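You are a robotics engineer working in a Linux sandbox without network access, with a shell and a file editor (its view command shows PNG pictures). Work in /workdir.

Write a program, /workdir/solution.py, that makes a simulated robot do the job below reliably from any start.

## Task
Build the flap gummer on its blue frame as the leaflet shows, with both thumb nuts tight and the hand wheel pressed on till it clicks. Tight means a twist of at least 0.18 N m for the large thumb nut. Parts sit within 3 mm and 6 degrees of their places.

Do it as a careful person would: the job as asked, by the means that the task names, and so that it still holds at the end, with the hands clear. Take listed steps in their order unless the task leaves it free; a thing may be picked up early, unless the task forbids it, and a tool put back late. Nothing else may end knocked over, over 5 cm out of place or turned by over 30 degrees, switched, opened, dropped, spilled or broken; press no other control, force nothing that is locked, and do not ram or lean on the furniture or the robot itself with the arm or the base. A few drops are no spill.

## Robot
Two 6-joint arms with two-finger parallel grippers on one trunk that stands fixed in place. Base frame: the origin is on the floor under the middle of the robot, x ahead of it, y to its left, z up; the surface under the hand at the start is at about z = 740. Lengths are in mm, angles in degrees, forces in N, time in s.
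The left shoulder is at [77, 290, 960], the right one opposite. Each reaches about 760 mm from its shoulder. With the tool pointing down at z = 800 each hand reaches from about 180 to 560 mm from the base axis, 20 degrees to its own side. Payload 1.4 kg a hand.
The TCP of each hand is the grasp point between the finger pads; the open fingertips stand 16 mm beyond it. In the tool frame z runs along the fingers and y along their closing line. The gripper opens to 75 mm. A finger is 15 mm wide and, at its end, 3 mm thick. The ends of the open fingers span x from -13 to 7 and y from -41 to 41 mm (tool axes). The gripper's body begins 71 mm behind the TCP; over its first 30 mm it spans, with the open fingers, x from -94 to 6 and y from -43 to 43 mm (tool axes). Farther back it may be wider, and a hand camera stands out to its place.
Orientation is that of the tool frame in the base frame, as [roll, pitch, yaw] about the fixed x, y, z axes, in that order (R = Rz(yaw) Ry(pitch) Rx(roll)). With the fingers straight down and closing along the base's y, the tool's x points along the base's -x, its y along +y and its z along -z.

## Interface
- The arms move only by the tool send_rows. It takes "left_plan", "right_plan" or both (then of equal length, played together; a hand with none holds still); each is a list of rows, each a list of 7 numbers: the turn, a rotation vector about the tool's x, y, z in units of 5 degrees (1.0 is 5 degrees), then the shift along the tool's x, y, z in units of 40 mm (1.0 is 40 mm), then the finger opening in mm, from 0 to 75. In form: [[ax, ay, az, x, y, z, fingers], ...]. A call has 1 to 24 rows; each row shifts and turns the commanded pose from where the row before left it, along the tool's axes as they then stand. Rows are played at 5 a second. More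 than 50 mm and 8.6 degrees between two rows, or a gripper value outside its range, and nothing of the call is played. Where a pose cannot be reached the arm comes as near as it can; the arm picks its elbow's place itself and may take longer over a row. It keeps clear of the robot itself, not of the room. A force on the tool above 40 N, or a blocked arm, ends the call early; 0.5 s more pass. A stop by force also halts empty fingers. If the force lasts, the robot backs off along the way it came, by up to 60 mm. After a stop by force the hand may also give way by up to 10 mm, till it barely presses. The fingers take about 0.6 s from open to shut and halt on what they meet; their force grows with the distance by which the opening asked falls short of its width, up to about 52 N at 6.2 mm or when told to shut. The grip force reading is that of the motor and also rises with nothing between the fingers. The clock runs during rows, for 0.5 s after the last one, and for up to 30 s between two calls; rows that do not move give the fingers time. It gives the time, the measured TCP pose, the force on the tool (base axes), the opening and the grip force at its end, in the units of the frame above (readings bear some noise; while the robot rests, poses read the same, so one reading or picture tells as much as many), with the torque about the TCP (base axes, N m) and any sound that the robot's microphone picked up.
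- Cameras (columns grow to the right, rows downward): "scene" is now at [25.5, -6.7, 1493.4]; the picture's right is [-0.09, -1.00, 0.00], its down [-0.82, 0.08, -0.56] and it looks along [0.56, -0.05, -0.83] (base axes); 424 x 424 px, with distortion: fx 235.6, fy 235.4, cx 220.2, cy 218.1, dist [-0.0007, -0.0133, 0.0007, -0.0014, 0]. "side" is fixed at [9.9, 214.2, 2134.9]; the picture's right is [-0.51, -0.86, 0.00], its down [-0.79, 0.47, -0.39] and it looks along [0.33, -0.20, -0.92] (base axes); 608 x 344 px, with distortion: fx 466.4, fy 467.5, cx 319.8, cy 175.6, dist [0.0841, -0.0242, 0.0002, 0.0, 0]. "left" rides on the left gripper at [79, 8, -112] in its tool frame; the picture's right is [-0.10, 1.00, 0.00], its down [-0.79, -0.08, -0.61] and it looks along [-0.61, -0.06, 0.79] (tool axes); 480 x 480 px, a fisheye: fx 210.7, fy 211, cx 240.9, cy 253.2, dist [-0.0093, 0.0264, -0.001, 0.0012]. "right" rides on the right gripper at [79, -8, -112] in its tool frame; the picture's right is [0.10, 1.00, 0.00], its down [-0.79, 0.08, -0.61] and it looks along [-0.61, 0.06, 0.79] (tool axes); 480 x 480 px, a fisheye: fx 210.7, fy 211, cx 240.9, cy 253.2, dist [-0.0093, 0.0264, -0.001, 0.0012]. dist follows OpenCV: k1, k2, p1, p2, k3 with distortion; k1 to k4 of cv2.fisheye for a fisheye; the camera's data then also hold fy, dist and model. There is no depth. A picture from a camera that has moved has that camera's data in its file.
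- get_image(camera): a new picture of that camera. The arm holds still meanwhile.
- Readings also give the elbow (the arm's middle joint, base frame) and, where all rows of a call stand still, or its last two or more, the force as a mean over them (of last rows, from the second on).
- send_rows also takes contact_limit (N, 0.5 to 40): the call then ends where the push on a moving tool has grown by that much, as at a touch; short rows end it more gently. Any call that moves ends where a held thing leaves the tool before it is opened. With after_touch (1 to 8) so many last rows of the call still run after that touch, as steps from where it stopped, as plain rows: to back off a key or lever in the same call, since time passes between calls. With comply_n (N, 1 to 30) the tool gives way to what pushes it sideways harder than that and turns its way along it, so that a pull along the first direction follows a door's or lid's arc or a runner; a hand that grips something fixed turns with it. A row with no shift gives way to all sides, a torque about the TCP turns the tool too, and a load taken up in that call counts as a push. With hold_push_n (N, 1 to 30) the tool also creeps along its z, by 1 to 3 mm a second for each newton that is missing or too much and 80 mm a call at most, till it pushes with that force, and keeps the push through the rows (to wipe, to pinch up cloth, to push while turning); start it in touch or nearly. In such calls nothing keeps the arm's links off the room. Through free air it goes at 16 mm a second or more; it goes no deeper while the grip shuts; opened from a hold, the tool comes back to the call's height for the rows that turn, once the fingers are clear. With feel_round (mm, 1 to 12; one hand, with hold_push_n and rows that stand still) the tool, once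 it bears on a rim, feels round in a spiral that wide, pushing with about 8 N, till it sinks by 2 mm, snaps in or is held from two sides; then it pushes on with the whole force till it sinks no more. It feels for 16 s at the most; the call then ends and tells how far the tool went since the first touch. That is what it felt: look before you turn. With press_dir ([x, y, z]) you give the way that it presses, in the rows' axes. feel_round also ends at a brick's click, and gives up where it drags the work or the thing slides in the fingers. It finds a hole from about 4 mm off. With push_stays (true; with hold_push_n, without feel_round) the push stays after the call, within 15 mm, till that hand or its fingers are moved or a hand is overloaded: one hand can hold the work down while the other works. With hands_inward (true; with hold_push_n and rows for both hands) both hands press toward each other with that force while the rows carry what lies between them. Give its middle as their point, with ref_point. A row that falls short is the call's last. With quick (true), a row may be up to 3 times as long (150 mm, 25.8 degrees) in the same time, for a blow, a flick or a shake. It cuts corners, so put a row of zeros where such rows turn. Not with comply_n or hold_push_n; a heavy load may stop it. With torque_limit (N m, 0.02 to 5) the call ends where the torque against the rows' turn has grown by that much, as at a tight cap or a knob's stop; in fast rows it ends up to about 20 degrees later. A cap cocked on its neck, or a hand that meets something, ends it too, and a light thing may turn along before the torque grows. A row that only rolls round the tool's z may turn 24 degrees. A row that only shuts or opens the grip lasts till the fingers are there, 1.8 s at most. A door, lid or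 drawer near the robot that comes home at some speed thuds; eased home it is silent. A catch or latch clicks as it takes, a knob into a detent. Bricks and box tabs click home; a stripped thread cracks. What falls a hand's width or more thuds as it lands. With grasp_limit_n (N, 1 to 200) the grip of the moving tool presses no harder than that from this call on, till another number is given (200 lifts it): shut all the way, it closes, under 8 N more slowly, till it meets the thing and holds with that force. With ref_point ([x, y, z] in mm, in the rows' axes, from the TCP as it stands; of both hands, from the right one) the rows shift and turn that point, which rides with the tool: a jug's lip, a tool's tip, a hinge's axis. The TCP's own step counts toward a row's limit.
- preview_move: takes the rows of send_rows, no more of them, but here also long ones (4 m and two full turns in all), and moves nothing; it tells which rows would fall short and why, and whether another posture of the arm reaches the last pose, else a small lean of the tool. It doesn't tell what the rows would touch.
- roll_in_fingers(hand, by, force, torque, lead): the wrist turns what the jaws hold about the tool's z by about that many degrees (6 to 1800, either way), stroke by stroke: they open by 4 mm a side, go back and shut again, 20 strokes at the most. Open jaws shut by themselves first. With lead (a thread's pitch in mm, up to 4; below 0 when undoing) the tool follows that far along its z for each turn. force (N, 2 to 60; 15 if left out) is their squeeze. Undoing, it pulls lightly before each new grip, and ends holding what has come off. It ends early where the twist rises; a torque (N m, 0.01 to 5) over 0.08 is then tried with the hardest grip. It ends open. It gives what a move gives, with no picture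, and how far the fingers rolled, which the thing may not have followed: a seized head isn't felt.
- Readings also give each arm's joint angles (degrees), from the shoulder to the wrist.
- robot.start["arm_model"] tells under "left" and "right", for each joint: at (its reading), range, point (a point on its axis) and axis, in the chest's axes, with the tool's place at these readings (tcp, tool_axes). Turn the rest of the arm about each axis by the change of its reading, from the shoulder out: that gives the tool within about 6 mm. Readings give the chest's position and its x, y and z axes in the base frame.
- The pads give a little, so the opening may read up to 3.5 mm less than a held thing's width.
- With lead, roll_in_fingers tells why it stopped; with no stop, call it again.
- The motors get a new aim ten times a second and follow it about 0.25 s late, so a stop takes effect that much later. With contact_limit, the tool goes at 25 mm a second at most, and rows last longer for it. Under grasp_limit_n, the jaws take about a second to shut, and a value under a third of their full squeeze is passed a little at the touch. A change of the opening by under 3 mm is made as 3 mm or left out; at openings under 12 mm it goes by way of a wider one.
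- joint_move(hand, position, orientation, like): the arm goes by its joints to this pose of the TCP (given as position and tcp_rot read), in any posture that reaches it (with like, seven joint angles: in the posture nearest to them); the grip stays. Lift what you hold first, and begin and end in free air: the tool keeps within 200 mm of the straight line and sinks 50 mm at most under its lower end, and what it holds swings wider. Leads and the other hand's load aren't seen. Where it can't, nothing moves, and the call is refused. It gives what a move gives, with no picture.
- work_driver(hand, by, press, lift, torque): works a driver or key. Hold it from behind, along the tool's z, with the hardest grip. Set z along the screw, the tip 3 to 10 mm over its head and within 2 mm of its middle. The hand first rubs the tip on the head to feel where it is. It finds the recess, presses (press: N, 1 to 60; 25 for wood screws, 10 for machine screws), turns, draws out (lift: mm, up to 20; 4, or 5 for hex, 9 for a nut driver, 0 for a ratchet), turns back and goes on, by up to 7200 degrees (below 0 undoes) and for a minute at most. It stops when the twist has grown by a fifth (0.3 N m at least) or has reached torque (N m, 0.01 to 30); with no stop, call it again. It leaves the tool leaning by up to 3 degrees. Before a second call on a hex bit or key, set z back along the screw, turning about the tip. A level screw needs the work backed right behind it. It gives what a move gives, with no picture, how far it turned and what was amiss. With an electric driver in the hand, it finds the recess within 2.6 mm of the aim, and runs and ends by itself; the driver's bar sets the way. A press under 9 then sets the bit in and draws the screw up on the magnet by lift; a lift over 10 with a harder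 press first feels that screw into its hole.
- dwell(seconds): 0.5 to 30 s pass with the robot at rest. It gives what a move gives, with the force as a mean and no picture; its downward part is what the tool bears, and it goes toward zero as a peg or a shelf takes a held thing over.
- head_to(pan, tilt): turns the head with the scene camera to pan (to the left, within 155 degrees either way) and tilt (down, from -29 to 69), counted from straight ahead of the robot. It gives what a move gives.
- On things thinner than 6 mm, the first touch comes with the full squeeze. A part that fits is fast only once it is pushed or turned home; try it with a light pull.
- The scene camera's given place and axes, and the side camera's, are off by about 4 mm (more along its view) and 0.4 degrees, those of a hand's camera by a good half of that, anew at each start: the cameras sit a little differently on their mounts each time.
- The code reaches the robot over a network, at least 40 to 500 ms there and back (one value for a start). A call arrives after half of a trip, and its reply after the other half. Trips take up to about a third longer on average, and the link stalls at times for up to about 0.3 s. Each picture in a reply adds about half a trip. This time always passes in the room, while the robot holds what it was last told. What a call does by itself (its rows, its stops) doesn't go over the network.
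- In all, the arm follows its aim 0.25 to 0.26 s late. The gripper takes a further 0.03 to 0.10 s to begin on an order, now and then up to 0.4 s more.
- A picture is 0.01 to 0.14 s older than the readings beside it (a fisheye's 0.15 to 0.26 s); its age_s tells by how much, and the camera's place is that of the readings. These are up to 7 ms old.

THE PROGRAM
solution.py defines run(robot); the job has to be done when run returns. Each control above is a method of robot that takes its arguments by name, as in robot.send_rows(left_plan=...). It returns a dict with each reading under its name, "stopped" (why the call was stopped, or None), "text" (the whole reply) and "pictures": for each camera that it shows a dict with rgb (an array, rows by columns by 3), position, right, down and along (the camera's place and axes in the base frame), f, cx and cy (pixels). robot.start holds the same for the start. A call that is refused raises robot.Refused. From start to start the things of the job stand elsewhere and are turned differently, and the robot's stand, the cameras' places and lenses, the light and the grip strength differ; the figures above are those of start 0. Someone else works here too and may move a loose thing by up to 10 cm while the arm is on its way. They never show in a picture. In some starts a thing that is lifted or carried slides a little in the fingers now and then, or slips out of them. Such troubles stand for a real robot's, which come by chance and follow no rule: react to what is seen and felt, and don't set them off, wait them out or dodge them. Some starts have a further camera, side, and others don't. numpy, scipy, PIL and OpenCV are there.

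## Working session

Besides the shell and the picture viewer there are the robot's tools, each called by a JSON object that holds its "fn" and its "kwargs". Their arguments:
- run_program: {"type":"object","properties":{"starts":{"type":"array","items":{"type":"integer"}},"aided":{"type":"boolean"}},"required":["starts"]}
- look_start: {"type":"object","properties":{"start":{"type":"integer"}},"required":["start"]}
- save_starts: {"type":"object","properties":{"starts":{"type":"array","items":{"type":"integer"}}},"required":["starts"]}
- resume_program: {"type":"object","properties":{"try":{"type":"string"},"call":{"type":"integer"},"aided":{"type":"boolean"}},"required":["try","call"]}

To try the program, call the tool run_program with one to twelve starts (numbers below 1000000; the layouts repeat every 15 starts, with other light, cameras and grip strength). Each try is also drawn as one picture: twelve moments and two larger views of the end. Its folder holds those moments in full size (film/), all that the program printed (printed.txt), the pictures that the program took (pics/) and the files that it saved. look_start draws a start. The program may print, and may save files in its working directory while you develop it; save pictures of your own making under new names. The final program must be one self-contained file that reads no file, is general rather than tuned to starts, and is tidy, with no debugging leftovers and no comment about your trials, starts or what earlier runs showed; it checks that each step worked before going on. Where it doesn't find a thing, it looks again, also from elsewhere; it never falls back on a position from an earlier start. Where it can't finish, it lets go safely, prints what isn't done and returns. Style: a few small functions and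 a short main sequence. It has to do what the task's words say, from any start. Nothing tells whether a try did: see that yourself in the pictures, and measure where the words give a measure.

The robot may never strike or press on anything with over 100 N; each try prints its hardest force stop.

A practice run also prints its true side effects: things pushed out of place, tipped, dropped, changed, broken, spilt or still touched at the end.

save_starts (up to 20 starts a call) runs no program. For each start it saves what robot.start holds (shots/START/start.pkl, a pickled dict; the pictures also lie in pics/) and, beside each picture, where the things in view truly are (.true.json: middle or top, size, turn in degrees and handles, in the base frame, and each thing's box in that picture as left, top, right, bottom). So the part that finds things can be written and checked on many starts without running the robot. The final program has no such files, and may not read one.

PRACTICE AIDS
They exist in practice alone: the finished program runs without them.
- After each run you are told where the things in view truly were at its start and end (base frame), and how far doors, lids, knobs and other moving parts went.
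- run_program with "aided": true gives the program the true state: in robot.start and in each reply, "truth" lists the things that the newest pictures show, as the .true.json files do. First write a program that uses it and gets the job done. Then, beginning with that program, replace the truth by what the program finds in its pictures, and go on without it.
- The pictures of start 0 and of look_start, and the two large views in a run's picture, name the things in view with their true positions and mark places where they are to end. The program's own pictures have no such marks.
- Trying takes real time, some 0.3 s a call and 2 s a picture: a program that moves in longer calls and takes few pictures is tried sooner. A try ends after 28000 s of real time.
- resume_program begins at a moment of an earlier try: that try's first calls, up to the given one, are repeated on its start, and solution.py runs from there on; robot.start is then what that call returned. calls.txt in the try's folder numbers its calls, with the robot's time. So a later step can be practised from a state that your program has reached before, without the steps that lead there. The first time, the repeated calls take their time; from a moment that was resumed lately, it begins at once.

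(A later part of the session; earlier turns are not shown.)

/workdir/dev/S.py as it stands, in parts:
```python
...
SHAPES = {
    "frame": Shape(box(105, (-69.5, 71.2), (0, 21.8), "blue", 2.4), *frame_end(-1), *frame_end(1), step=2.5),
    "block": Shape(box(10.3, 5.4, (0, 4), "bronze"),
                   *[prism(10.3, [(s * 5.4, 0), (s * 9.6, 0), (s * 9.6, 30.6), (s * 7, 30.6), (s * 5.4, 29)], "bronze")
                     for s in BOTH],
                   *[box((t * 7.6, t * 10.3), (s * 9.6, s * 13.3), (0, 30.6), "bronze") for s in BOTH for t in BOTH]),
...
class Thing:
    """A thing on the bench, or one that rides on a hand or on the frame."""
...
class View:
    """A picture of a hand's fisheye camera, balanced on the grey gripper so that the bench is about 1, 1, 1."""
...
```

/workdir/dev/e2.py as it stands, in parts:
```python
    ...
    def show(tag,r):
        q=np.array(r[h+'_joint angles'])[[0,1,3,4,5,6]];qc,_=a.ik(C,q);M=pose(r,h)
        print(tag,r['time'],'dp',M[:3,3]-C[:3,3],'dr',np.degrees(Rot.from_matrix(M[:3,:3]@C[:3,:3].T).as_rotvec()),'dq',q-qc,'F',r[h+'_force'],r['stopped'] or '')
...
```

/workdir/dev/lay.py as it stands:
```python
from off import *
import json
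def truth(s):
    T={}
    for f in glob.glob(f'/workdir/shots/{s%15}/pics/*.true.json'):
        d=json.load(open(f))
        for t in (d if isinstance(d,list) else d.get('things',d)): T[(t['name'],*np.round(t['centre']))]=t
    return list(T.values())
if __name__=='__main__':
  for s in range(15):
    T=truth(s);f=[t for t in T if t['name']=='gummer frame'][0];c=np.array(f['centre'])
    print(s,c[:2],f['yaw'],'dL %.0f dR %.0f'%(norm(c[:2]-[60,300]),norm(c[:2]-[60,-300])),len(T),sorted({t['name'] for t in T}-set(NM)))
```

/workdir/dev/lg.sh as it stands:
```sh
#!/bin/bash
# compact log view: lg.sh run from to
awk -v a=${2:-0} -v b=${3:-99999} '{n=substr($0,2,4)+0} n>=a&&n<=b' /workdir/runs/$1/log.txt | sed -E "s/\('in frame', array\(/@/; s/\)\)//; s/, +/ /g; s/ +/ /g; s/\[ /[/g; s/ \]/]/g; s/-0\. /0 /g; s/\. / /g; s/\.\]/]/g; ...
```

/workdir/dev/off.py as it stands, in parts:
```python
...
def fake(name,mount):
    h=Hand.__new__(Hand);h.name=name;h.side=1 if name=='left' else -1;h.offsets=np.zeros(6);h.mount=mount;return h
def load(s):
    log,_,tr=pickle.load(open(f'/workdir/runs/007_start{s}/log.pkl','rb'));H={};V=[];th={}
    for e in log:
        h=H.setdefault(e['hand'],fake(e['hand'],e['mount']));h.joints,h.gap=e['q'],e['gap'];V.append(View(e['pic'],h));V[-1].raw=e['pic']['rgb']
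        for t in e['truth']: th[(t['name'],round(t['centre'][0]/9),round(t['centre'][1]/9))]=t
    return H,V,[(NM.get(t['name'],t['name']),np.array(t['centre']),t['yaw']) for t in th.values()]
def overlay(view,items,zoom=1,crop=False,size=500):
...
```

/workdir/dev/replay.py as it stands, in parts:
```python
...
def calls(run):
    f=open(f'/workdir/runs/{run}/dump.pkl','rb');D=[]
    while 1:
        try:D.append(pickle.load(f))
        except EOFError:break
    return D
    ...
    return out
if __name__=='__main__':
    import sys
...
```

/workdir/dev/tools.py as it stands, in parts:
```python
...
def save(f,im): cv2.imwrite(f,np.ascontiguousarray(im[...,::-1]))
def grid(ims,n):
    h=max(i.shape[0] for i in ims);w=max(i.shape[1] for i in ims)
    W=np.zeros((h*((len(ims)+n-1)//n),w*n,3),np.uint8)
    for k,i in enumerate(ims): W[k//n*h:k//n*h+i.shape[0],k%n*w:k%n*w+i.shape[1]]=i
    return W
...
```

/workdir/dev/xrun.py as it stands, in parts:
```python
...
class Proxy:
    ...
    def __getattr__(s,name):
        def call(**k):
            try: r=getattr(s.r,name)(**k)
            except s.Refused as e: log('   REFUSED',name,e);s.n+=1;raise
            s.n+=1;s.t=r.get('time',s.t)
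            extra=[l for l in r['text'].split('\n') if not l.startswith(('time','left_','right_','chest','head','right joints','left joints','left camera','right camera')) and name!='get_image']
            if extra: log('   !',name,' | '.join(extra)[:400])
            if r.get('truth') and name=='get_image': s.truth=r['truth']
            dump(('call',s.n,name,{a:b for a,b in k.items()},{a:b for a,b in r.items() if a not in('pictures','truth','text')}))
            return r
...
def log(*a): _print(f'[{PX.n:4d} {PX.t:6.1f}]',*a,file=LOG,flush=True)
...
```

View /workdir/runs/017_start26/film.png

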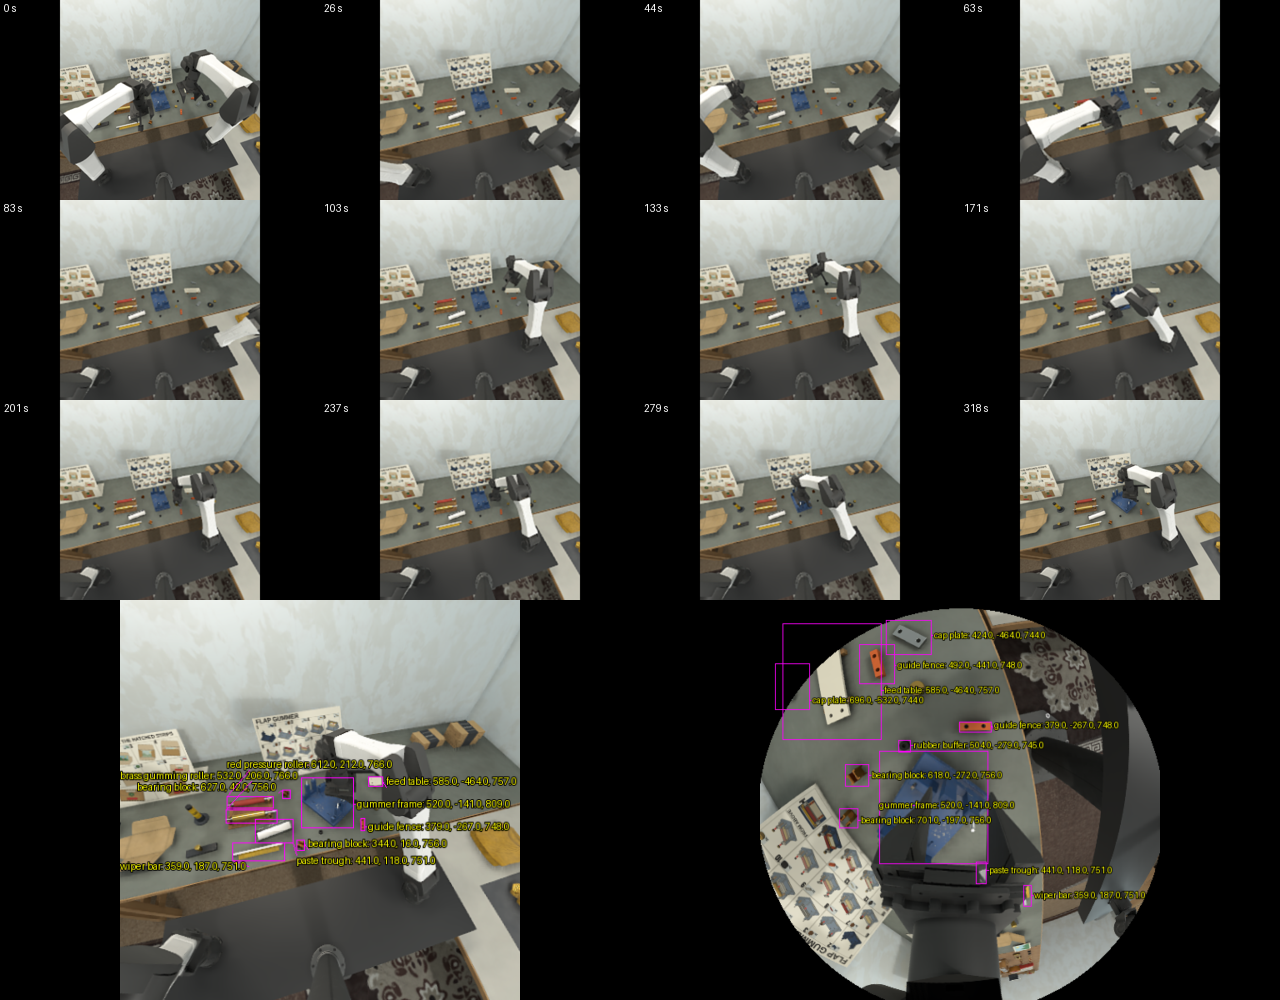

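```bash
cd /workdir; sed -i "s/'left camera','right camera'))/'left camera','right camera','stops so far'))/" dev/xrun.py; W=190 dev/lg.sh 017_start54 70 500 | grep -v -E "identify|stops so far: [0-9]+$|settle|lower off| fit " | cut -c1-190
```

```text
95 survey 21 missing [] offsets [-0.3 -0.4 0.2 1 -0.6 2.2] [-1.6 -0.9 1.4 2.4 1.8 0.4] cpu110
95 CHECKPOINT frame
95 choose_site [419 392 -45] > [371 432 -60] 7 way [] 
95 best_handle left [85.7 15.4 100.2] z[0.3 0 -1] 7 of 7 
103 grip 0 -> 59.8 53.8 z 102.8 F [-4.4 -0.4 -0.3]
103 take_frame 
104 push lead [3.4 1.2 2.8 17.5 13.6 -0.2] short [0.1 -0.3 0.3 0.3 0 -0.5] off [-0.2 -0.1 -0.4 -1.3 1 1.3] gap 59.8 F [16.7 -9.7 -0.3] [-0.5 0.79 0.26]
105 push lead [3.5 1.1 2.9 17.2 13.8 -0.4] short [0.4 -0.8 0.9 1.4 1.4 -1] off [-0.2 -2 -0.2 -10.9 2.4 4] gap 59.8 F [18.5 -10.5 0.1] [-0.42 0.67 0.25]
106 push lead [2.5 0.6 2.8 14.9 11.7 -6.4] short [0.8 -0.7 0.5 2.7 0.7 4.7] off [-1.5 -1.9 6 -13 10.2 5.3] gap 61.9 F [20.3 -8.0 0.1] [-0.72 1.16 0.42]
107 push lead [2.8 0.3 3 15.8 12.3 -3.5] short [0 -0.5 0.1 2.5 -0.3 2.4] off [-1.9 -0.7 2.9 -3.2 11.1 3.2] gap 61.6 F [16.2 -6.1 -0.2] [-0.63 0.82 0.3]
108 push lead [2.8 0.1 3 16.7 12.4 -1.6] short [0.2 -0.3 -0.3 2.7 -1.2 3.4] off [-2.3 0.2 4.1 -1.6 11.8 3] gap 61.2 F [14.5 -8.5 -2.5] [0.23 0.01 0.1]
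109 push lead [2.9 -0.1 2.9 17.6 12.2 0.7] short [0.5 -0.3 -0.2 2.4 -0.7 1.4] off [-1.8 0 2.3 -3.3 8.6 3] gap 60.9 F [13.2 -8.6 -3.5] [0.15 -0.06 -0.09]
109 drag 
110 grip 0 -> 60.9 54.0 z 100.8 F [0.6 0.7 -0.1]
111 grip 75 -> 74.9 0.0 z 100.9 F [-0.8 -0.1 -0.3]
113 choose_site [382 403 -50] > [382 403 -50] 3 way ['fence' 'cap'] 
113 CHECKPOINT 0
113 plan block 9.3 l w20.6 t0 c0 [489 538]>[337 483] q[35 32 13 -45 0 3] 
113 plan block 10.5 l w20.6 t0 c0 [250 382]>[337 483] q[35 32 13 -45 0 3] 
113 plan block 11.4 l w20.6 t0 c0 [548 488]>[337 483] q[35 32 13 -45 0 3] 
113 plan block 10.2 l w20.6 t10 c0 [274 255]>[337 483] q[35 41 0 -31 -1 2] 
124 grip 0 -> 20.3 53.4 z 36.0 F [2.7 1.6 1.7]
125 pick True 
142 dip 41.3 went 45.7 F [1.6 0.5 -0.5]
142 enter 
146 grip 27 -> 27.3 0.1 z 79.1 F [-0.4 0.1 0.9]
147 mount 
148 seated True 
148 CHECKPOINT 1
148 plan block 10.7 l w20.6 t10 c0 [250 382]>[449 346] q[8 34 7 -50 6 32] 
148 plan block 11.7 l w20.6 t0 c0 [548 488]>[449 346] q[10 42 -6 -37 1 30] 
148 plan block 12.0 l w20.6 t10 c0 [274 255]>[449 346] q[12 51 -20 -24 -4 28] 
153 pick TROUBLE the block is not where it was
153 PRINT the block is not where it was; trying again
154 grip 37 -> 36.8 0.0 z 47.3 F [0.3 0.3 1.7]
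155 grip 53 -> 52.8 0.0 z 47.3 F [1.1 -0.3 0.6]
162 search 21 missing [] offsets [-0.3 -0.4 0.2 1 -0.6 2.2] [-1.6 -0.9 1.4 2.4 1.8 0.4] cpu8
162 recover cpu8
162 plan block 11.7 l w20.6 t0 c0 [548 488]>[449 346] q[10 42 -6 -37 1 30] 
162 plan block 12.0 l w20.6 t10 c0 [274 255]>[449 346] q[12 51 -20 -24 -4 28] 
162 plan block 10.7 l w20.6 t10 c0 [248 381]>[449 346] q[8 34 7 -50 6 32] 
169 grip 0 -> 20.3 54.1 z 32.1 F [0.4 0.3 0.4]
170 pick True 
185 dip 19.0 went 15.2 F [-2.4 -0.1 -1.5]
185 enter 
189 grip 27 -> 27.3 0.1 z 78.7 F [0.0 -0.9 0.0]
190 mount 
191 seated True 
191 CHECKPOINT 3
191 plan brass roller 8.5 l w34 t10 c0 [255 629]>[390 413] q[18 28 21 -54 -8 -67] 
198 grip 0 -> 33.2 53.5 z 36.3 F [-1.5 -1.3 -0.5]
199 pick True 
207 dip 17.5 went 15.1 F [0.4 0.9 -3.3]
207 enter 
212 dip 16.5 went 14.9 F [-0.2 1.1 -4.8]
212 enter 
214 grip 40 -> 40.2 0.0 z 62.2 F [-0.8 0.6 -0.6]
215 mount 
216 seated True 
216 CHECKPOINT 14
216 plan wheel 13.6 l w54 t53 c0 [589 421]>[460 335] q[-17 70 -30 -18 53 -7] 
223 grip 0 -> 52.5 54.4 z 23.7 F [-1.8 -1.6 0.2]
224 pick True 
242 push lead [0.7 0.3 0.4 1.9 0 -0] short [0.6 0.3 -0.2 1.7 0.7 0.4] off [0.4 -1.6 -0.7 -5.9 -3.3 -4] gap 52.5 F [2.6 -2.4 0.8] [0.0 0.1 -0.05]
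255 push lead [0.7 0.3 0.4 2 0.1 -0] short [-0.5 -0.5 0.3 0.1 -0.2 -0.2] off [0 0.4 -0.4 -0.3 0.1 4.5] gap 52.5 F [6.2 -2.1 -1.1] [-0.2 -0.2 0.05]
256 push lead [1.5 0.6 0.7 3.7 0.1 -0] short [-0.2 -0.6 0.9 0.3 -0.1 0.2] off [0 -0.2 -0.5 -3 0.6 2] gap 52.5 F [3.5 -1.9 -0.1] [-0.02 -0.04 -0.03]
257 push lead [2.2 0.8 1.1 5.6 0.2 -0] short [-0.3 0.3 -0.6 1.6 -0.1 0.2] off [0 -0.5 -1 -2.4 0.6 2.7] gap 52.5 F [6.9 -5.9 -0.5] [-0.04 0.08 -0.04]
258 push lead [3 1.1 1.6 7.6 0.4 -0.1] short [-0.4 0.1 -0.3 1.3 -0.2 0.3] off [0 -0.3 -0.8 -2.3 0.6 3.5] gap 52.5 F [7.3 -7.0 0.0] [0.01 -0.03 -0.01]
259 push lead [3.7 1.4 1.9 9.4 0.4 -0.1] short [-0.5 0.1 -0.5 1.5 -0.3 0.1] off [-0.1 -0.3 -1 -2.2 0.9 4] gap 52.5 F [11.9 -11.3 0.3] [-0.01 0.1 0.05]
260 push lead [4.7 1.7 2.4 11.8 0.5 -0.1] short [-0.5 0.1 -0.8 1.7 -0.6 0.1] off [-0.3 -0.3 -1.1 -2.1 1 5.1] gap 52.5 F [9.9 -12.5 0.5] [0.0 0.08 0.03]
261 push lead [5.6 2.1 2.9 14 0.6 -0.1] short [-0.6 0.1 -0.8 2 -0.8 0.1] off [-0.5 -0.3 -1.3 -2.5 1.6 6.1] gap 52.5 F [12.9 -15.8 2.6] [0.06 0.1 0.08]
272 push lead [0.7 0.3 0.4 1.9 0 -0] short [0.7 0.2 0.5 1 -0.3 0.1] off [-0.6 -1.5 -0.9 -5.3 1.1 -6] gap 52.5 F [8.1 -5.9 -1.0] [0.03 0.05 -0.01]
273 push lead [1.5 0.5 0.7 3.9 0.1 -0] short [0.8 0.8 -0.7 2.1 -0.7 0.1] off [-1.1 -1.8 -1.2 -5.7 0.8 -6] gap 52.5 F [2.5 -4.5 -0.2] [0.09 0.04 -0.04]
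274 push lead [2.2 0.8 1.1 5.8 0.2 -0] short [0.7 0.4 0.1 1.6 -0.6 0.1] off [-0.9 -1.8 -1.3 -6.3 1.1 -5.8] gap 52.5 F [5.4 -6.9 0.4] [0.03 0.06 0.04]
275 push lead [3 1.1 1.5 7.7 0.3 -0] short [0.5 0.2 0.3 2.1 -0.8 0.2] off [-1.1 -1.9 -1.6 -8 1.6 -4] gap 52.5 F [6.4 -9.7 0.0] [0.08 0.04 0.03]
276 push lead [3.7 1.4 1.9 9.7 0.4 -0.1] short [0.4 0.5 -0.1 2.6 -0.5 0.1] off [-0.7 -2.1 -2.1 -8.4 1.6 -3.5] gap 52.5 F [6.1 -10.4 1.2] [0.1 0.01 0.02]
277 ! send_rows stops so far: 1 the hardest at 40 N | stopped in row 10 (left hand): the force on the tool passed its limit at 40 N (the readings are from after the stop); the commanded pose
278 ! joint_move stops so far: 1 the hardest at 40 N
278 press_on TROUBLE the left arm was stopped: stopped in row 10 (left hand): the force on the tool passed its limit at 40 N (the readings are from after the stop); the commanded pose is now
278 PRINT the left arm was stopped: stopped in row 10 (left hand): the force on the tool passed its limit at 40 N (the readings are from after the stop); the commanded pose is now the measur
279 ! send_rows stops so far: 1 the hardest at 40 N
280 ! send_rows stops so far: 1 the hardest at 40 N
281 ! send_rows stops so far: 1 the hardest at 40 N
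282 ! joint_move stops so far: 1 the hardest at 40 N
284 ! send_rows stops so far: 1 the hardest at 40 N
285 ! send_rows stops so far: 1 the hardest at 40 N
286 ! send_rows stops so far: 1 the hardest at 40 N
287 ! send_rows stops so far: 1 the hardest at 40 N
288 ! send_rows stops so far: 1 the hardest at 40 N
288 grip 68 -> 68.6 0.1 z 28.9 F [1.0 -0.2 0.2]
289 ! send_rows stops so far: 1 the hardest at 40 N
289 set_down 
289 recover 
289 plan wheel 13.8 l w54 t53 c0 [593 423]>[462 337] q[-16 69 -31 -17 53 -7] 
290 ! send_rows stops so far: 1 the hardest at 40 N
291 ! joint_move stops so far: 1 the hardest at 40 N
292 pick False 
292 plan wheel 13.8 l w54 t53 c0 [605 411]>[462 337] q[-16 69 -31 -17 53 -7] 
293 ! send_rows stops so far: 1 the hardest at 40 N
294 ! joint_move stops so far: 1 the hardest at 40 N
296 ! send_rows stops so far: 1 the hardest at 40 N
298 ! send_rows stops so far: 1 the hardest at 40 N
299 ! send_rows stops so far: 1 the hardest at 40 N
300 ! send_rows stops so far: 1 the hardest at 40 N
301 ! send_rows stops so far: 1 the hardest at 40 N
302 ! send_rows stops so far: 1 the hardest at 40 N
302 grip 0 -> 52.8 53.7 z 23.1 F [-1.0 -1.3 -0.5]
303 ! send_rows stops so far: 1 the hardest at 40 N
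303 pick True 
304 ! send_rows stops so far: 1 the hardest at 40 N
305 ! send_rows stops so far: 1 the hardest at 40 N
306 ! joint_move stops so far: 1 the hardest at 40 N
308 ! send_rows stops so far: 1 the hardest at 40 N
309 ! send_rows stops so far: 1 the hardest at 40 N
311 ! send_rows stops so far: 1 the hardest at 40 N
312 ! send_rows stops so far: 1 the hardest at 40 N
313 ! send_rows stops so far: 1 the hardest at 40 N
314 ! send_rows stops so far: 1 the hardest at 40 N
316 ! send_rows stops so far: 1 the hardest at 40 N
317 ! send_rows stops so far: 1 the hardest at 40 N
318 ! send_rows stops so far: 1 the hardest at 40 N
319 ! send_rows stops so far: 1 the hardest at 40 N
320 ! send_rows stops so far: 1 the hardest at 40 N
320 push lead [0.7 0.3 0.4 2 0.1 -0] short [0.4 0.8 -0.1 1.6 -0.2 -0] off [-0.4 -1.7 -1.7 -4.9 2.9 -4.9] gap 52.8 F [-2.2 -0.6 -1.2] [0.0 -0.04 -0.02]
321 ! send_rows stops so far: 1 the hardest at 40 N
323 ! send_rows stops so far: 1 the hardest at 40 N
324 ! send_rows stops so far: 1 the hardest at 40 N
325 ! send_rows stops so far: 1 the hardest at 40 N
326 ! send_rows stops so far: 1 the hardest at 40 N
328 ! send_rows stops so far: 1 the hardest at 40 N
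329 ! send_rows stops so far: 1 the hardest at 40 N
330 ! send_rows stops so far: 1 the hardest at 40 N
331 ! send_rows stops so far: 1 the hardest at 40 N
331 push lead [0.7 0.3 0.4 2 0 -0] short [0.5 1.3 -0.5 1.8 0.3 0.1] off [0 -1.9 -1.7 -4.4 2.4 -7.2] gap 52.8 F [-2.2 -0.6 -0.3] [-0.04 -0.03 -0.05]
332 ! send_rows stops so far: 1 the hardest at 40 N
332 push lead [1.5 0.5 0.8 4 0.2 -0.1] short [0.5 0.8 0 1.6 -0.3 -0] off [-0.5 -1.9 -1.7 -5.4 3 -6.3] gap 52.8 F [0.7 -3.2 -0.2] [0.01 -0.01 0.0]
333 ! send_rows stops so far: 1 the hardest at 40 N
333 push lead [2.2 0.8 1.1 5.9 0.2 -0.1] short [0.5 0.5 0.1 2 -0.6 0.3] off [-0.8 -2 -1.6 -7.1 2.2 -5] gap 52.8 F [3.5 -8.1 0.5] [-0.03 0.06 0.02]
334 ! send_rows stops so far: 1 the hardest at 40 N
334 push lead [3 1.1 1.5 7.8 0.3 -0.1] short [0.4 0.4 -0.3 3.2 -0.4 0.4] off [-0.6 -2.3 -2.1 -9.5 0 -2.3] gap 52.8 F [1.3 -6.2 0.5] [0.04 -0.06 -0.04]
335 ! send_rows stops so far: 1 the hardest at 40 N
335 push lead [3.7 1.4 1.9 9.9 0.5 -0.2] short [0.3 0.1 0.2 2.9 -0.3 0.2] off [-0.5 -2.1 -2.2 -9.7 -0.1 -1.5] gap 52.8 F [7.0 -12.1 1.7] [0.09 0.01 0.06]
336 ! send_rows stops so far: 1 the hardest at 40 N
336 push lead [4.7 1.8 2.4 12.4 0.6 -0.2] short [0 1 -1.2 4.6 -0.2 0.1] off [-0.2 -2.6 -3.4 -10.4 0.2 0.5] gap 52.5 F [7.1 -11.3 1.5] [0.06 0.11 0.05]
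337 ! send_rows stops so far: 1 the hardest at 40 N
337 push lead [5.6 2.1 3 15.1 1.2 -0.5] short [-1.9 -0.3 -0.4 3.1 -0.6 0] off [0.3 -0.1 -2.9 -4.4 3.5 15.1] gap 52.5 F [8.1 -10.9 1.3] [-0.2 -0.18 -0.05]
338 ! send_rows stops so far: 1 the hardest at 40 N
339 ! send_rows stops so far: 1 the hardest at 40 N
341 ! send_rows stops so far: 1 the hardest at 40 N
342 ! send_rows stops so far: 1 the hardest at 40 N
343 ! send_rows stops so far: 1 the hardest at 40 N
344 ! send_rows stops so far: 1 the hardest at 40 N
346 ! send_rows stops so far: 1 the hardest at 40 N
347 ! send_rows stops so far: 1 the hardest at 40 N
348 ! send_rows stops so far: 1 the hardest at 40 N
349 ! send_rows stops so far: 1 the hardest at 40 N
350 ! send_rows stops so far: 1 the hardest at 40 N
351 ! send_rows stops so far: 1 the hardest at 40 N
352 ! send_rows stops so far: 1 the hardest at 40 N
352 push lead [0.6 0.3 0.6 2.7 0.7 0.1] short [3.1 0.2 -0.3 -11.6 4.5 -3.3] off [6.6 3.5 7.2 19.9 -31.5 -21.4] gap 52.5 F [-10.5 -15.2 6.6] [-0.19 0.06 0.35]
353 ! send_rows stops so far: 1 the hardest at 40 N
353 push lead [1.3 0.6 1.3 5.3 1.5 0.2] short [2.9 0.1 -0.3 -11.7 4.6 -3.3] off [6.7 3.7 7.3 20.9 -31.5 -20.6] gap 52.5 F [-5.1 -19.9 7.7] [-0.28 0.13 0.31]
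354 ! send_rows stops so far: 1 the hardest at 40 N
354 push lead [1.9 0.9 1.9 8 2.2 0.3] short [2.9 0.1 -0.2 -11.9 4.7 -3.5] off [6.9 3.8 7.1 21.3 -31.7 -20.3] gap 52.5 F [-7.6 -19.0 7.8] [-0.31 -0.04 0.26]
355 ! send_rows stops so far: 1 the hardest at 40 N
355 push lead [2.6 1.2 2.5 10.6 2.9 0.4] short [2.8 0.1 -0.2 -12 4.7 -3.6] off [6.9 4 7 22.2 -31.5 -20.1] gap 52.5 F [-5.3 -22.2 7.3] [-0.29 -0.01 0.3]
356 ! send_rows stops so far: 1 the hardest at 40 N
356 push lead [3.2 1.5 3.1 13.3 3.7 0.4] short [2.6 0.5 -0.8 -11.7 4.8 -3.5] off [7 4 7 24.4 -31.5 -19.7] gap 52.5 F [-2.8 -25.0 7.7] [-0.35 0.04 0.25]
357 ! send_rows stops so far: 1 the hardest at 40 N
357 push lead [4.1 1.9 3.9 16.6 4.6 0.6] short [2.5 0.3 -0.4 -12.4 5 -3.7] off [7.4 4.4 7 24.9 -31.4 -19.3] gap 52.5 F [0.3 -27.4 7.7] [-0.37 -0.07 0.17]
358 ! send_rows stops so far: 1 the hardest at 40 N
359 ! send_rows stops so far: 1 the hardest at 40 N
359 push lead [4.9 2.2 4.7 19.9 5.5 0.6] short [2.3 0.3 -0.8 -12.5 5.1 -3.6] off [7.6 4.7 7.3 27.7 -32.6 -18.4] gap 52.5 F [2.6 -30.5 7.8] [-0.44 0.06 0.04]
360 ! send_rows stops so far: 1 the hardest at 40 N
361 ! send_rows stops so far: 1 the hardest at 40 N
362 ! send_rows stops so far: 1 the hardest at 40 N
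364 ! send_rows stops so far: 1 the hardest at 40 N
365 ! send_rows stops so far: 1 the hardest at 40 N
366 ! send_rows stops so far: 1 the hardest at 40 N
367 ! send_rows stops so far: 1 the hardest at 40 N
369 ! send_rows stops so far: 1 the hardest at 40 N
370 ! send_rows stops so far: 1 the hardest at 40 N
371 ! send_rows stops so far: 1 the hardest at 40 N
372 ! send_rows stops so far: 1 the hardest at 40 N
373 ! send_rows stops so far: 1 the hardest at 40 N
373 push lead [0.7 0.3 0.6 2.7 1.3 -0] short [0.2 0.1 0 0.5 0.4 0.1] off [0.1 -0.7 -0.2 -3 -0.4 -1] gap 52.5 F [0.9 -2.1 -0.9] [-0.07 0.04 0.03]
374 ! send_rows stops so far: 1 the hardest at 40 N
374 push lead [1.5 0.6 1.3 5.4 2.7 -0] short [0.4 -0.1 0 1.9 -0.1 0.4] off [-0.8 -1.3 -0.5 -7 0.6 -0.7] gap 52.5 F [2.8 -5.0 -0.7] [0.02 -0.08 0.04]
375 ! send_rows stops so far: 1 the hardest at 40 N
375 push lead [2.2 0.9 1.9 8 4.1 -0.1] short [0.3 0.5 -0.2 1.5 1.2 0.2] off [0.4 -1.9 -0.7 -7.2 -0.5 -2.3] gap 52.5 F [2.6 -6.1 -1.5] [-0.08 -0.05 -0.01]
376 ! send_rows stops so far: 1 the hardest at 40 N
376 push lead [2.9 1.2 2.5 10.8 5.7 -0.1] short [0.3 -0.6 1.2 0.1 0.1 -0.1] off [-0.3 -0.7 -0.4 -6.9 0.9 -0.4] gap 52.5 F [8.4 -9.7 0.5] [-0.08 -0.03 0.02]
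377 ! send_rows stops so far: 1 the hardest at 40 N
377 push lead [3.7 1.5 3.1 13.3 6.8 -0.1] short [0.3 0 0.5 0.5 0.6 -0] off [0.1 -1.1 -0.6 -6.1 0.6 -1.4] gap 52.5 F [9.1 -12.2 -1.2] [-0.04 0.0 0.04]
378 ! send_rows stops so far: 1 the hardest at 40 N
378 push lead [4.6 1.8 3.9 16.8 8.6 -0.2] short [0.1 0 0.3 0.5 0.5 0.1] off [0.1 -0.8 -0.4 -4.1 0.4 -0.4] gap 52.5 F [9.4 -12.5 -1.4] [-0.12 -0.15 0.02]
379 ! send_rows stops so far: 1 the hardest at 40 N
379 push lead [5.5 2.2 4.7 20.1 10.3 -0.2] short [0 -0.1 0 0.4 0.4 0.1] off [0.3 -0.4 -0.2 -1.8 -0.9 0.7] gap 52.5 F [10.4 -15.2 -1.4] [-0.13 -0.13 0.01]
380 ! send_rows stops so far: 1 the hardest at 40 N
382 ! send_rows stops so far: 1 the hardest at 40 N
383 ! send_rows stops so far: 1 the hardest at 40 N
384 ! send_rows stops so far: 1 the hardest at 40 N
385 ! send_rows stops so far: 1 the hardest at 40 N
386 ! send_rows stops so far: 1 the hardest at 40 N
387 ! send_rows stops so far: 1 the hardest at 40 N
387 push lead [0.7 0.3 0.6 2.7 1.3 -0] short [-0.1 0 -0.5 1.1 0.4 0.1] off [0.1 -0.5 -0.3 -0.9 -1.9 1.8] gap 52.5 F [0.2 -1.9 -1.4] [-0.02 -0.05 0.02]
388 ! send_rows stops so far: 1 the hardest at 40 N
388 push lead [1.5 0.6 1.3 5.4 2.7 -0] short [0.4 -0.4 0.3 1.6 0.2 0.1] off [-0.4 -1.3 -0.7 -7.4 -0.8 0.3] gap 52.5 F [3.5 -4.5 -2.0] [0.03 -0.06 -0.02]
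389 ! send_rows stops so far: 1 the hardest at 40 N
389 push lead [2.2 0.9 1.9 8 4.2 -0.1] short [0.4 -0.2 0.3 1.3 0.5 0.1] off [-0.1 -1.4 -0.7 -7.3 -0.5 -0.5] gap 52.5 F [6.4 -8.6 -2.3] [0.08 0.01 0.03]
390 ! send_rows stops so far: 1 the hardest at 40 N
390 push lead [3 1.2 2.5 10.7 5.7 -0.1] short [0.3 -0.1 0.2 1.3 0.5 -0.5] off [-0.1 -1.3 -1.2 -6.4 -0.8 -0.2] gap 52.5 F [7.0 -9.5 -1.6] [0.02 -0.06 -0.01]
391 ! send_rows stops so far: 1 the hardest at 40 N
391 push lead [3.7 1.5 3.2 13.4 7.1 -0.2] short [0.2 -0.2 0.1 1.2 0.5 0.5] off [0 -1.1 -0.2 -5.3 -0.4 0.3] gap 52.5 F [11.0 -10.5 -2.4] [0.07 0.01 -0.03]
392 ! send_rows stops so far: 1 the hardest at 40 N
392 push lead [4.6 1.8 4 16.6 8.8 -0.1] short [0.1 0 0 0.9 0.5 -0.3] off [0.1 -0.8 -0.9 -3.6 -0.5 0.3] gap 52.5 F [10.6 -13.0 -0.5] [-0.02 -0.12 -0.02]
393 ! send_rows stops so far: 1 the hardest at 40 N
393 push lead [5.5 2.2 4.7 20 10.5 -0.2] short [0 0 -0.2 0.6 0.4 0.5] off [0.2 -0.4 0.2 -1.3 -1 0.8] gap 52.5 F [13.0 -15.0 -2.3] [-0.01 -0.07 -0.01]
394 ! send_rows stops so far: 1 the hardest at 40 N
396 ! send_rows stops so far: 1 the hardest at 40 N
397 ! send_rows stops so far: 1 the hardest at 40 N
399 ! send_rows stops so far: 1 the hardest at 40 N
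400 ! send_rows stops so far: 1 the hardest at 40 N
401 ! send_rows stops so far: 1 the hardest at 40 N
401 push lead [0.7 0.3 0.6 2.7 1.4 -0] short [0.3 -0.1 0 0.8 0.1 -0.3] off [-0.2 -0.7 -0.6 -3.7 -1.2 -0.6] gap 52.5 F [3.0 -3.2 -1.8] [0.04 -0.03 0.02]
402 ! send_rows stops so far: 1 the hardest at 40 N
402 push lead [1.5 0.6 1.3 5.4 2.8 -0] short [0.4 -0.1 0.1 1.6 0.4 0.7] off [-0.2 -1.4 0 -7.1 -0.6 -0.5] gap 52.5 F [3.4 -6.4 -2.0] [0.03 -0.04 0.01]
403 ! send_rows stops so far: 1 the hardest at 40 N
403 push lead [2.2 0.9 1.9 8.1 4.3 -0] short [0.5 0.3 -0.1 1.5 0.6 -0] off [-0.1 -1.7 -0.9 -7.3 -0.4 -2.1] gap 52.5 F [6.8 -7.5 -2.4] [0.02 0.03 0.0]
404 ! send_rows stops so far: 1 the hardest at 40 N
404 push lead [2.9 1.2 2.6 10.8 5.8 -0.1] short [0.4 0.1 -0.1 1.5 0.6 -0.1] off [0 -1.5 -0.8 -6.5 -1.4 -1] gap 52.5 F [9.5 -10.6 -2.2] [0.0 0.02 -0.01]
405 ! send_rows stops so far: 1 the hardest at 40 N
405 push lead [3.7 1.5 3.2 13.5 7.2 -0.2] short [0.3 0.1 0.1 1 0.7 0.5] off [0.1 -1.3 -0.2 -5.7 -0.3 -0.9] gap 52.5 F [10.8 -11.8 -1.8] [0.05 -0.08 -0.02]
406 ! send_rows stops so far: 1 the hardest at 40 N
406 push lead [4.6 1.8 4 16.8 9 -0.1] short [0.1 -0.1 -0.3 1 0.6 0.1] off [0.3 -0.8 -0.3 -2.9 -2.6 0.8] gap 52.5 F [13.0 -14.2 -2.0] [-0.02 -0.01 0.01]
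407 ! send_rows stops so far: 1 the hardest at 40 N
407 push lead [5.5 2.2 4.8 20.1 10.6 -0.1] short [0 -0.1 0.1 0.2 0.6 0.1] off [0.5 -0.5 -0.1 -1.9 -1.3 0.5] gap 52.5 F [14.9 -17.0 -2.6] [0.03 -0.04 0.0]
407 press_on TROUBLE the hand wheel does not click
407 PRINT the hand wheel does not click; trying again
408 ! send_rows stops so far: 1 the hardest at 40 N
409 ! send_rows stops so far: 1 the hardest at 40 N
410 ! send_rows stops so far: 1 the hardest at 40 N
411 ! joint_move stops so far: 1 the hardest at 40 N
413 ! send_rows stops so far: 1 the hardest at 40 N
414 ! send_rows stops so far: 1 the hardest at 40 N
415 ! send_rows stops so far: 2 the hardest at 40 N | stopped in row 9 (left hand): the force on the tool passed its limit at 40 N (the readings are from after the stop); the commanded pose 
416 ! joint_move stops so far: 2 the hardest at 40 N
416 lower TROUBLE the left arm was stopped: stopped in row 9 (left hand): the force on the tool passed its limit at 40 N (the readings are from after the stop); the commanded pose is now the
416 set_down TROUBLE the left arm was stopped: stopped in row 9 (left hand): the force on the tool passed its limit at 40 N (the readings are from after the stop); the commanded pose is now 
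417 ! send_rows stops so far: 2 the hardest at 40 N
417 grip 0 -> 52.5 53.3 z 87.0 F [-1.4 -0.3 2.0]
418 ! send_rows stops so far: 2 the hardest at 40 N
418 grip 68 -> 68.6 0.1 z 87.4 F [0.1 1.0 0.3]
419 ! send_rows stops so far: 2 the hardest at 40 N
420 ! send_rows stops so far: 2 the hardest at 40 N
421 ! send_rows stops so far: 2 the hardest at 40 N
422 ! joint_move stops so far: 2 the hardest at 40 N
424 ! send_rows stops so far: 2 the hardest at 40 N
425 ! joint_move stops so far: 2 the hardest at 40 N
426 search 21 missing [] offsets [-0.3 -0.4 0.2 1 -0.6 2.2] [-1.6 -0.9 1.4 2.4 1.8 0.4] 
426 recover 
426 plan wheel 14.2 l w54 t53 c0 [681 375]>[464 339] q[-16 71 -33 -16 53 -6] 
427 ! send_rows stops so far: 2 the hardest at 40 N
428 ! joint_move stops so far: 2 the hardest at 40 N
430 ! send_rows stops so far: 2 the hardest at 40 N
431 pick TROUBLE the wheel is not where it was
431 PRINT the wheel is not where it was; trying again
432 ! send_rows stops so far: 2 the hardest at 40 N
432 grip 75 -> 74.5 0.0 z 32.5 F [-0.2 0.5 0.7]
433 ! send_rows stops so far: 2 the hardest at 40 N
433 grip 75 -> 74.5 0.1 z 32.5 F [0.6 0.2 -0.2]
434 ! send_rows stops so far: 2 the hardest at 40 N
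435 ! send_rows stops so far: 2 the hardest at 40 N
436 ! joint_move stops so far: 2 the hardest at 40 N
438 ! send_rows stops so far: 2 the hardest at 40 N
439 ! joint_move stops so far: 2 the hardest at 40 N
440 search 21 missing [] offsets [-0.3 -0.4 0.2 1 -0.6 2.2] [-1.6 -0.9 1.4 2.4 1.8 0.4] cpu5
440 recover cpu5
440 plan wheel inf 
440 END the wheel is out of reach
```

```bash
cd /workdir; cat dev/t_f.py; cat dev/t_l.py | head -30; sed -n 1,30p dev/tools.py; ls runs/017_start54/pics | sed -n 100,130p | tr '\n' ' '; cat > dev/lg.sh <<'EOF'
#!/bin/bash
# compact log view: lg.sh run from to
awk -v a=${2:-0} -v b=${3:-99999} '{n=substr($0,2,4)+0} n>=a&&n<=b' /workdir/runs/$1/log.txt | grep -v -E "identify|! [a-z_]+ stops so far: [^|]*$" | sed -E "s/\('in frame', array\(/@/; s/\)\)//; s/, +/ /g; s/ +/ /g; s/\[ /[/g; s/ \]/]/g; s/-0\. /0 /g; s/\. / /g; s/\.\]/]/g; s/^\[([0-9]+) [0-9.]+\]/\1/" | cut -c1-${W:-170} | head -${N:-70}
EOF
dev/lg.sh 017_start54 224 277 | grep -v push
```

```text
from off import *
import sys
np.set_printoptions(precision=0)
for s in map(int,sys.argv[1:]):
    H,V,th=load(s);V=V[:22];hs=list(H.values())
    for h in hs: align_camera(h,[v for v in V if v.hand is h][:8])
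    print(s,[t for t in th if t[0]=='frame'])
    for i,v in enumerate(V):
        t0=time.time();t=TopView(v);o=[]
        for g,sc in t.candidates('frame',2):
            f=examine(v,'frame',g,30,(),np.array([5,5,10,25,25,20]))
            o.append(f'{g[:2,3]} {sc:.2f} -> {f.pose[:3,3]} {rotvec(f.pose)} {f.share:.2f}')
        print(i,t.eye,' | '.join(o),'%.1f'%(time.time()-t0))
from lay import *
for s in range(15):
    T=truth(s);o=[]
    for t in T:
        c=np.array(t['centre'][:2]);d=min(norm(c-[60,300]),norm(c-[60,-300]))
        if d>600 or c[0]<200: o.append(f"{NM[t['name']]} {c[0]:.0f},{c[1]:.0f} y{t['yaw']:.0f} r{d:.0f}")
    f=[t for t in T if t['name']=='gummer frame'][0]
    print(s,'F',f['centre'][:2],f['yaw'],'|','; '.join(o))
import sys;sys.path.insert(0,'/workdir/dev')
from base import *
import glob
def load(f):
    c=json.load(open(f[:-4]+'.json'));c['rgb']=cv2.imread(f)[...,::-1].copy();return c
def save(f,im): cv2.imwrite(f,np.ascontiguousarray(im[...,::-1]))
def grid(ims,n):
    h=max(i.shape[0] for i in ims);w=max(i.shape[1] for i in ims)
    W=np.zeros((h*((len(ims)+n-1)//n),w*n,3),np.uint8)
    for k,i in enumerate(ims): W[k//n*h:k//n*h+i.shape[0],k%n*w:k%n*w+i.shape[1]]=i
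    return W
def pin(c,uv,f=900,size=(600,600),flip=True):
    z=rays(c,uv)[0];x=np.cross([0,1,0],z);x/=np.linalg.norm(x);R=np.array([x,np.cross(z,x),z]).T
    if flip:R=R@Rz(180)
    X,Y=np.meshgrid(np.arange(size[0])-size[0]/2,np.arange(size[1])-size[1]/2)
    m=project(c,np.stack([X.ravel(),Y.ravel(),np.full(X.size,f)],-1)@R.T).astype(np.float32).reshape(size[1],size[0],2)
    return cv2.remap(c['rgb'],m[...,0],m[...,1],cv2.INTER_CUBIC)
218_left.png 228_left.json 228_left.png 231_left.json 231_left.png 233_left.json 233_left.png 240_left.json 240_left.png 243_left.json 243_left.png 248_left.json 248_left.png 250_left.json 250_left.png 255_left.json 255_left.png 259_left.json 259_left.png 261_left.json 261_left.png 268_left.json 268_left.png 272_left.json 272_left.png 277_left.json 277_left.png 286_left.json 286_left.png 291_left.json 291_left.png 224 pick True 
228 fit wheel 0.64 moved [0.4 -4.2 0 -12 0.3 2.8] @[3.2 86.1 -1.6 141.3 7.2 73.4] 
228 fit frame 0.48 moved [-0.5 0.6 -0.1 -2.1 2.3 6.5] z 7.4 
230 lower off [-1.4 -2.8 -3.5 -0.5 3.5 -7.1] 
231 fit wheel 0.64 moved [0.1 -0.2 0 -0.2 0.1 0] @[3.4 86.8 1.9 129.9 14.4 60] 
231 fit frame 0.54 moved [0 0 0.2 -1.2 0.6 0.4] z 7.8 
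235 settle 4 calls left [0.7 1.1 1.6 -0.6 -1.4 -3.3]
236 fit wheel 0.57 moved [0 0 0 0 -0.1 -0] @[1.5 88.7 -1 123.3 16.7 58.3] 
236 fit frame 0.56 moved [-0.2 0.1 -0.3 2 -1.5 -0.4] z 7.4 
240 settle 4 calls left [3.5 2.2 0 -1.3 1.8 0.8]
243 lower off [-0.8 -2 -3.8 -0.4 -3.3 1.1] 
244 fit wheel 0.57 moved [-0.1 -0.1 0 0.3 0.1 0] @[2.3 86.8 2.6 124.5 13.8 50.5] 
244 fit frame 0.54 moved [0.3 -0.3 0.1 0.3 1.2 0.5] z 7.9 
248 settle 4 calls left [0.2 1 1.8 -0.5 0.1 0.9]
249 fit wheel 0.58 moved [0 0.1 0 -0.2 0.1 0] @[1.8 89.2 -0.9 124.4 15.6 54.3] 
249 fit frame 0.55 moved [-0.2 0.1 -0.1 0.1 -0.4 -0.1] z 7.8 
253 settle 4 calls left [-0.4 0.9 2.3 -0.3 1 -0.4]
263 lower off [-1.9 -2.7 -5.1 -4.1 -2 2] 
264 fit wheel 0.59 moved [0 -0.1 0 -0.5 0 0.2] @[3.9 86.2 3.6 126.7 16.4 49.4] 
264 fit frame 0.54 moved [0 0 0.1 -0.4 0 -0.3] z 7.4 
268 settle 4 calls left [0.3 0.9 2 -0.3 1 1.2]
269 fit wheel 0.57 moved [0 0.1 0 -0.5 0.1 0] @[1.9 89.3 -1.2 125 14.7 55.5] 
269 fit frame 0.53 moved [-0.1 0 0 0.1 -0.1 0.5] z 7.9 
270 settle 1 calls left [-0.2 0.9 2.1 -0.2 -0.3 0.4]
277 ! send_rows stops so far: 1 the hardest at 40 N | stopped in row 10 (left hand): the force on the tool passed its limit at 40 N (the readings are from after the stop)
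```

```bash
cd /workdir; cat > dev/show.py <<'EOF'
# show.py RUN n... : overlays of the fits at these calls -> /tmp/o.png ; env C=0 no crop, K=kind
from replay import *
import sys,json,os
def looks(run):
    D=calls(run);pics=sorted((f for f in glob.glob(f'/workdir/runs/{run}/pics/*.png') if not os.path.basename(f).startswith('000')),key=lambda f:int(os.path.basename(f).split('_')[0]))
    L=[d for d in D if d[0]=='look'];pics=pics[len(pics)-len(L):] if len(pics)>len(L) else pics
    return D,{l[1]:(l,p) for l,p in zip(L,pics)}
def mkview(l,p,H={}):
    c=json.load(open(p[:-4]+'.json'));c['rgb']=cv2.imread(p)[...,::-1];c.setdefault('f',c.get('fx'));h=fake(l[2],l[6]);h.joints,h.gap,h.offsets=l[3:6];return View(c,h)
if __name__=='__main__':
    D,L=looks(sys.argv[1]);ims=[];size=int(os.environ.get('S',480))
    for n in map(int,sys.argv[2:]):
        n=max(k for k in L if k<=n);v=mkview(*L[n]);F={d[7]:d for d in D if d[0]=='fit' and d[1]==n and d[7]==os.environ.get('K',d[7])}
        im=overlay(v,[(SHAPES[k],d[9],[Thing(*t) for t in d[12]]) for k,d in F.items()],size/480,os.environ.get('C','1')=='1',size).copy();cv2.putText(im,str(n),(5,20),0,.7,(255,255,0),2);ims.append(im)
    save('/tmp/o.png',grid(ims,int(os.environ.get('G',3))))
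EOF
OMP_NUM_THREADS=1 C=0 S=640 G=2 ./py dev/show.py 017_start54 249 269; sed -n 270,280p runs/017_start54/calls.txt
```

```text
270 561.9 s send_rows
271 564.9 s send_rows
272 567.7 s send_rows
273 570.6 s send_rows
274 573.5 s send_rows
275 576.6 s send_rows
276 580.0 s send_rows
277 582.7 s send_rows
278 583.8 s joint_move
279 587.5 s send_rows
280 593.4 s send_rows
```

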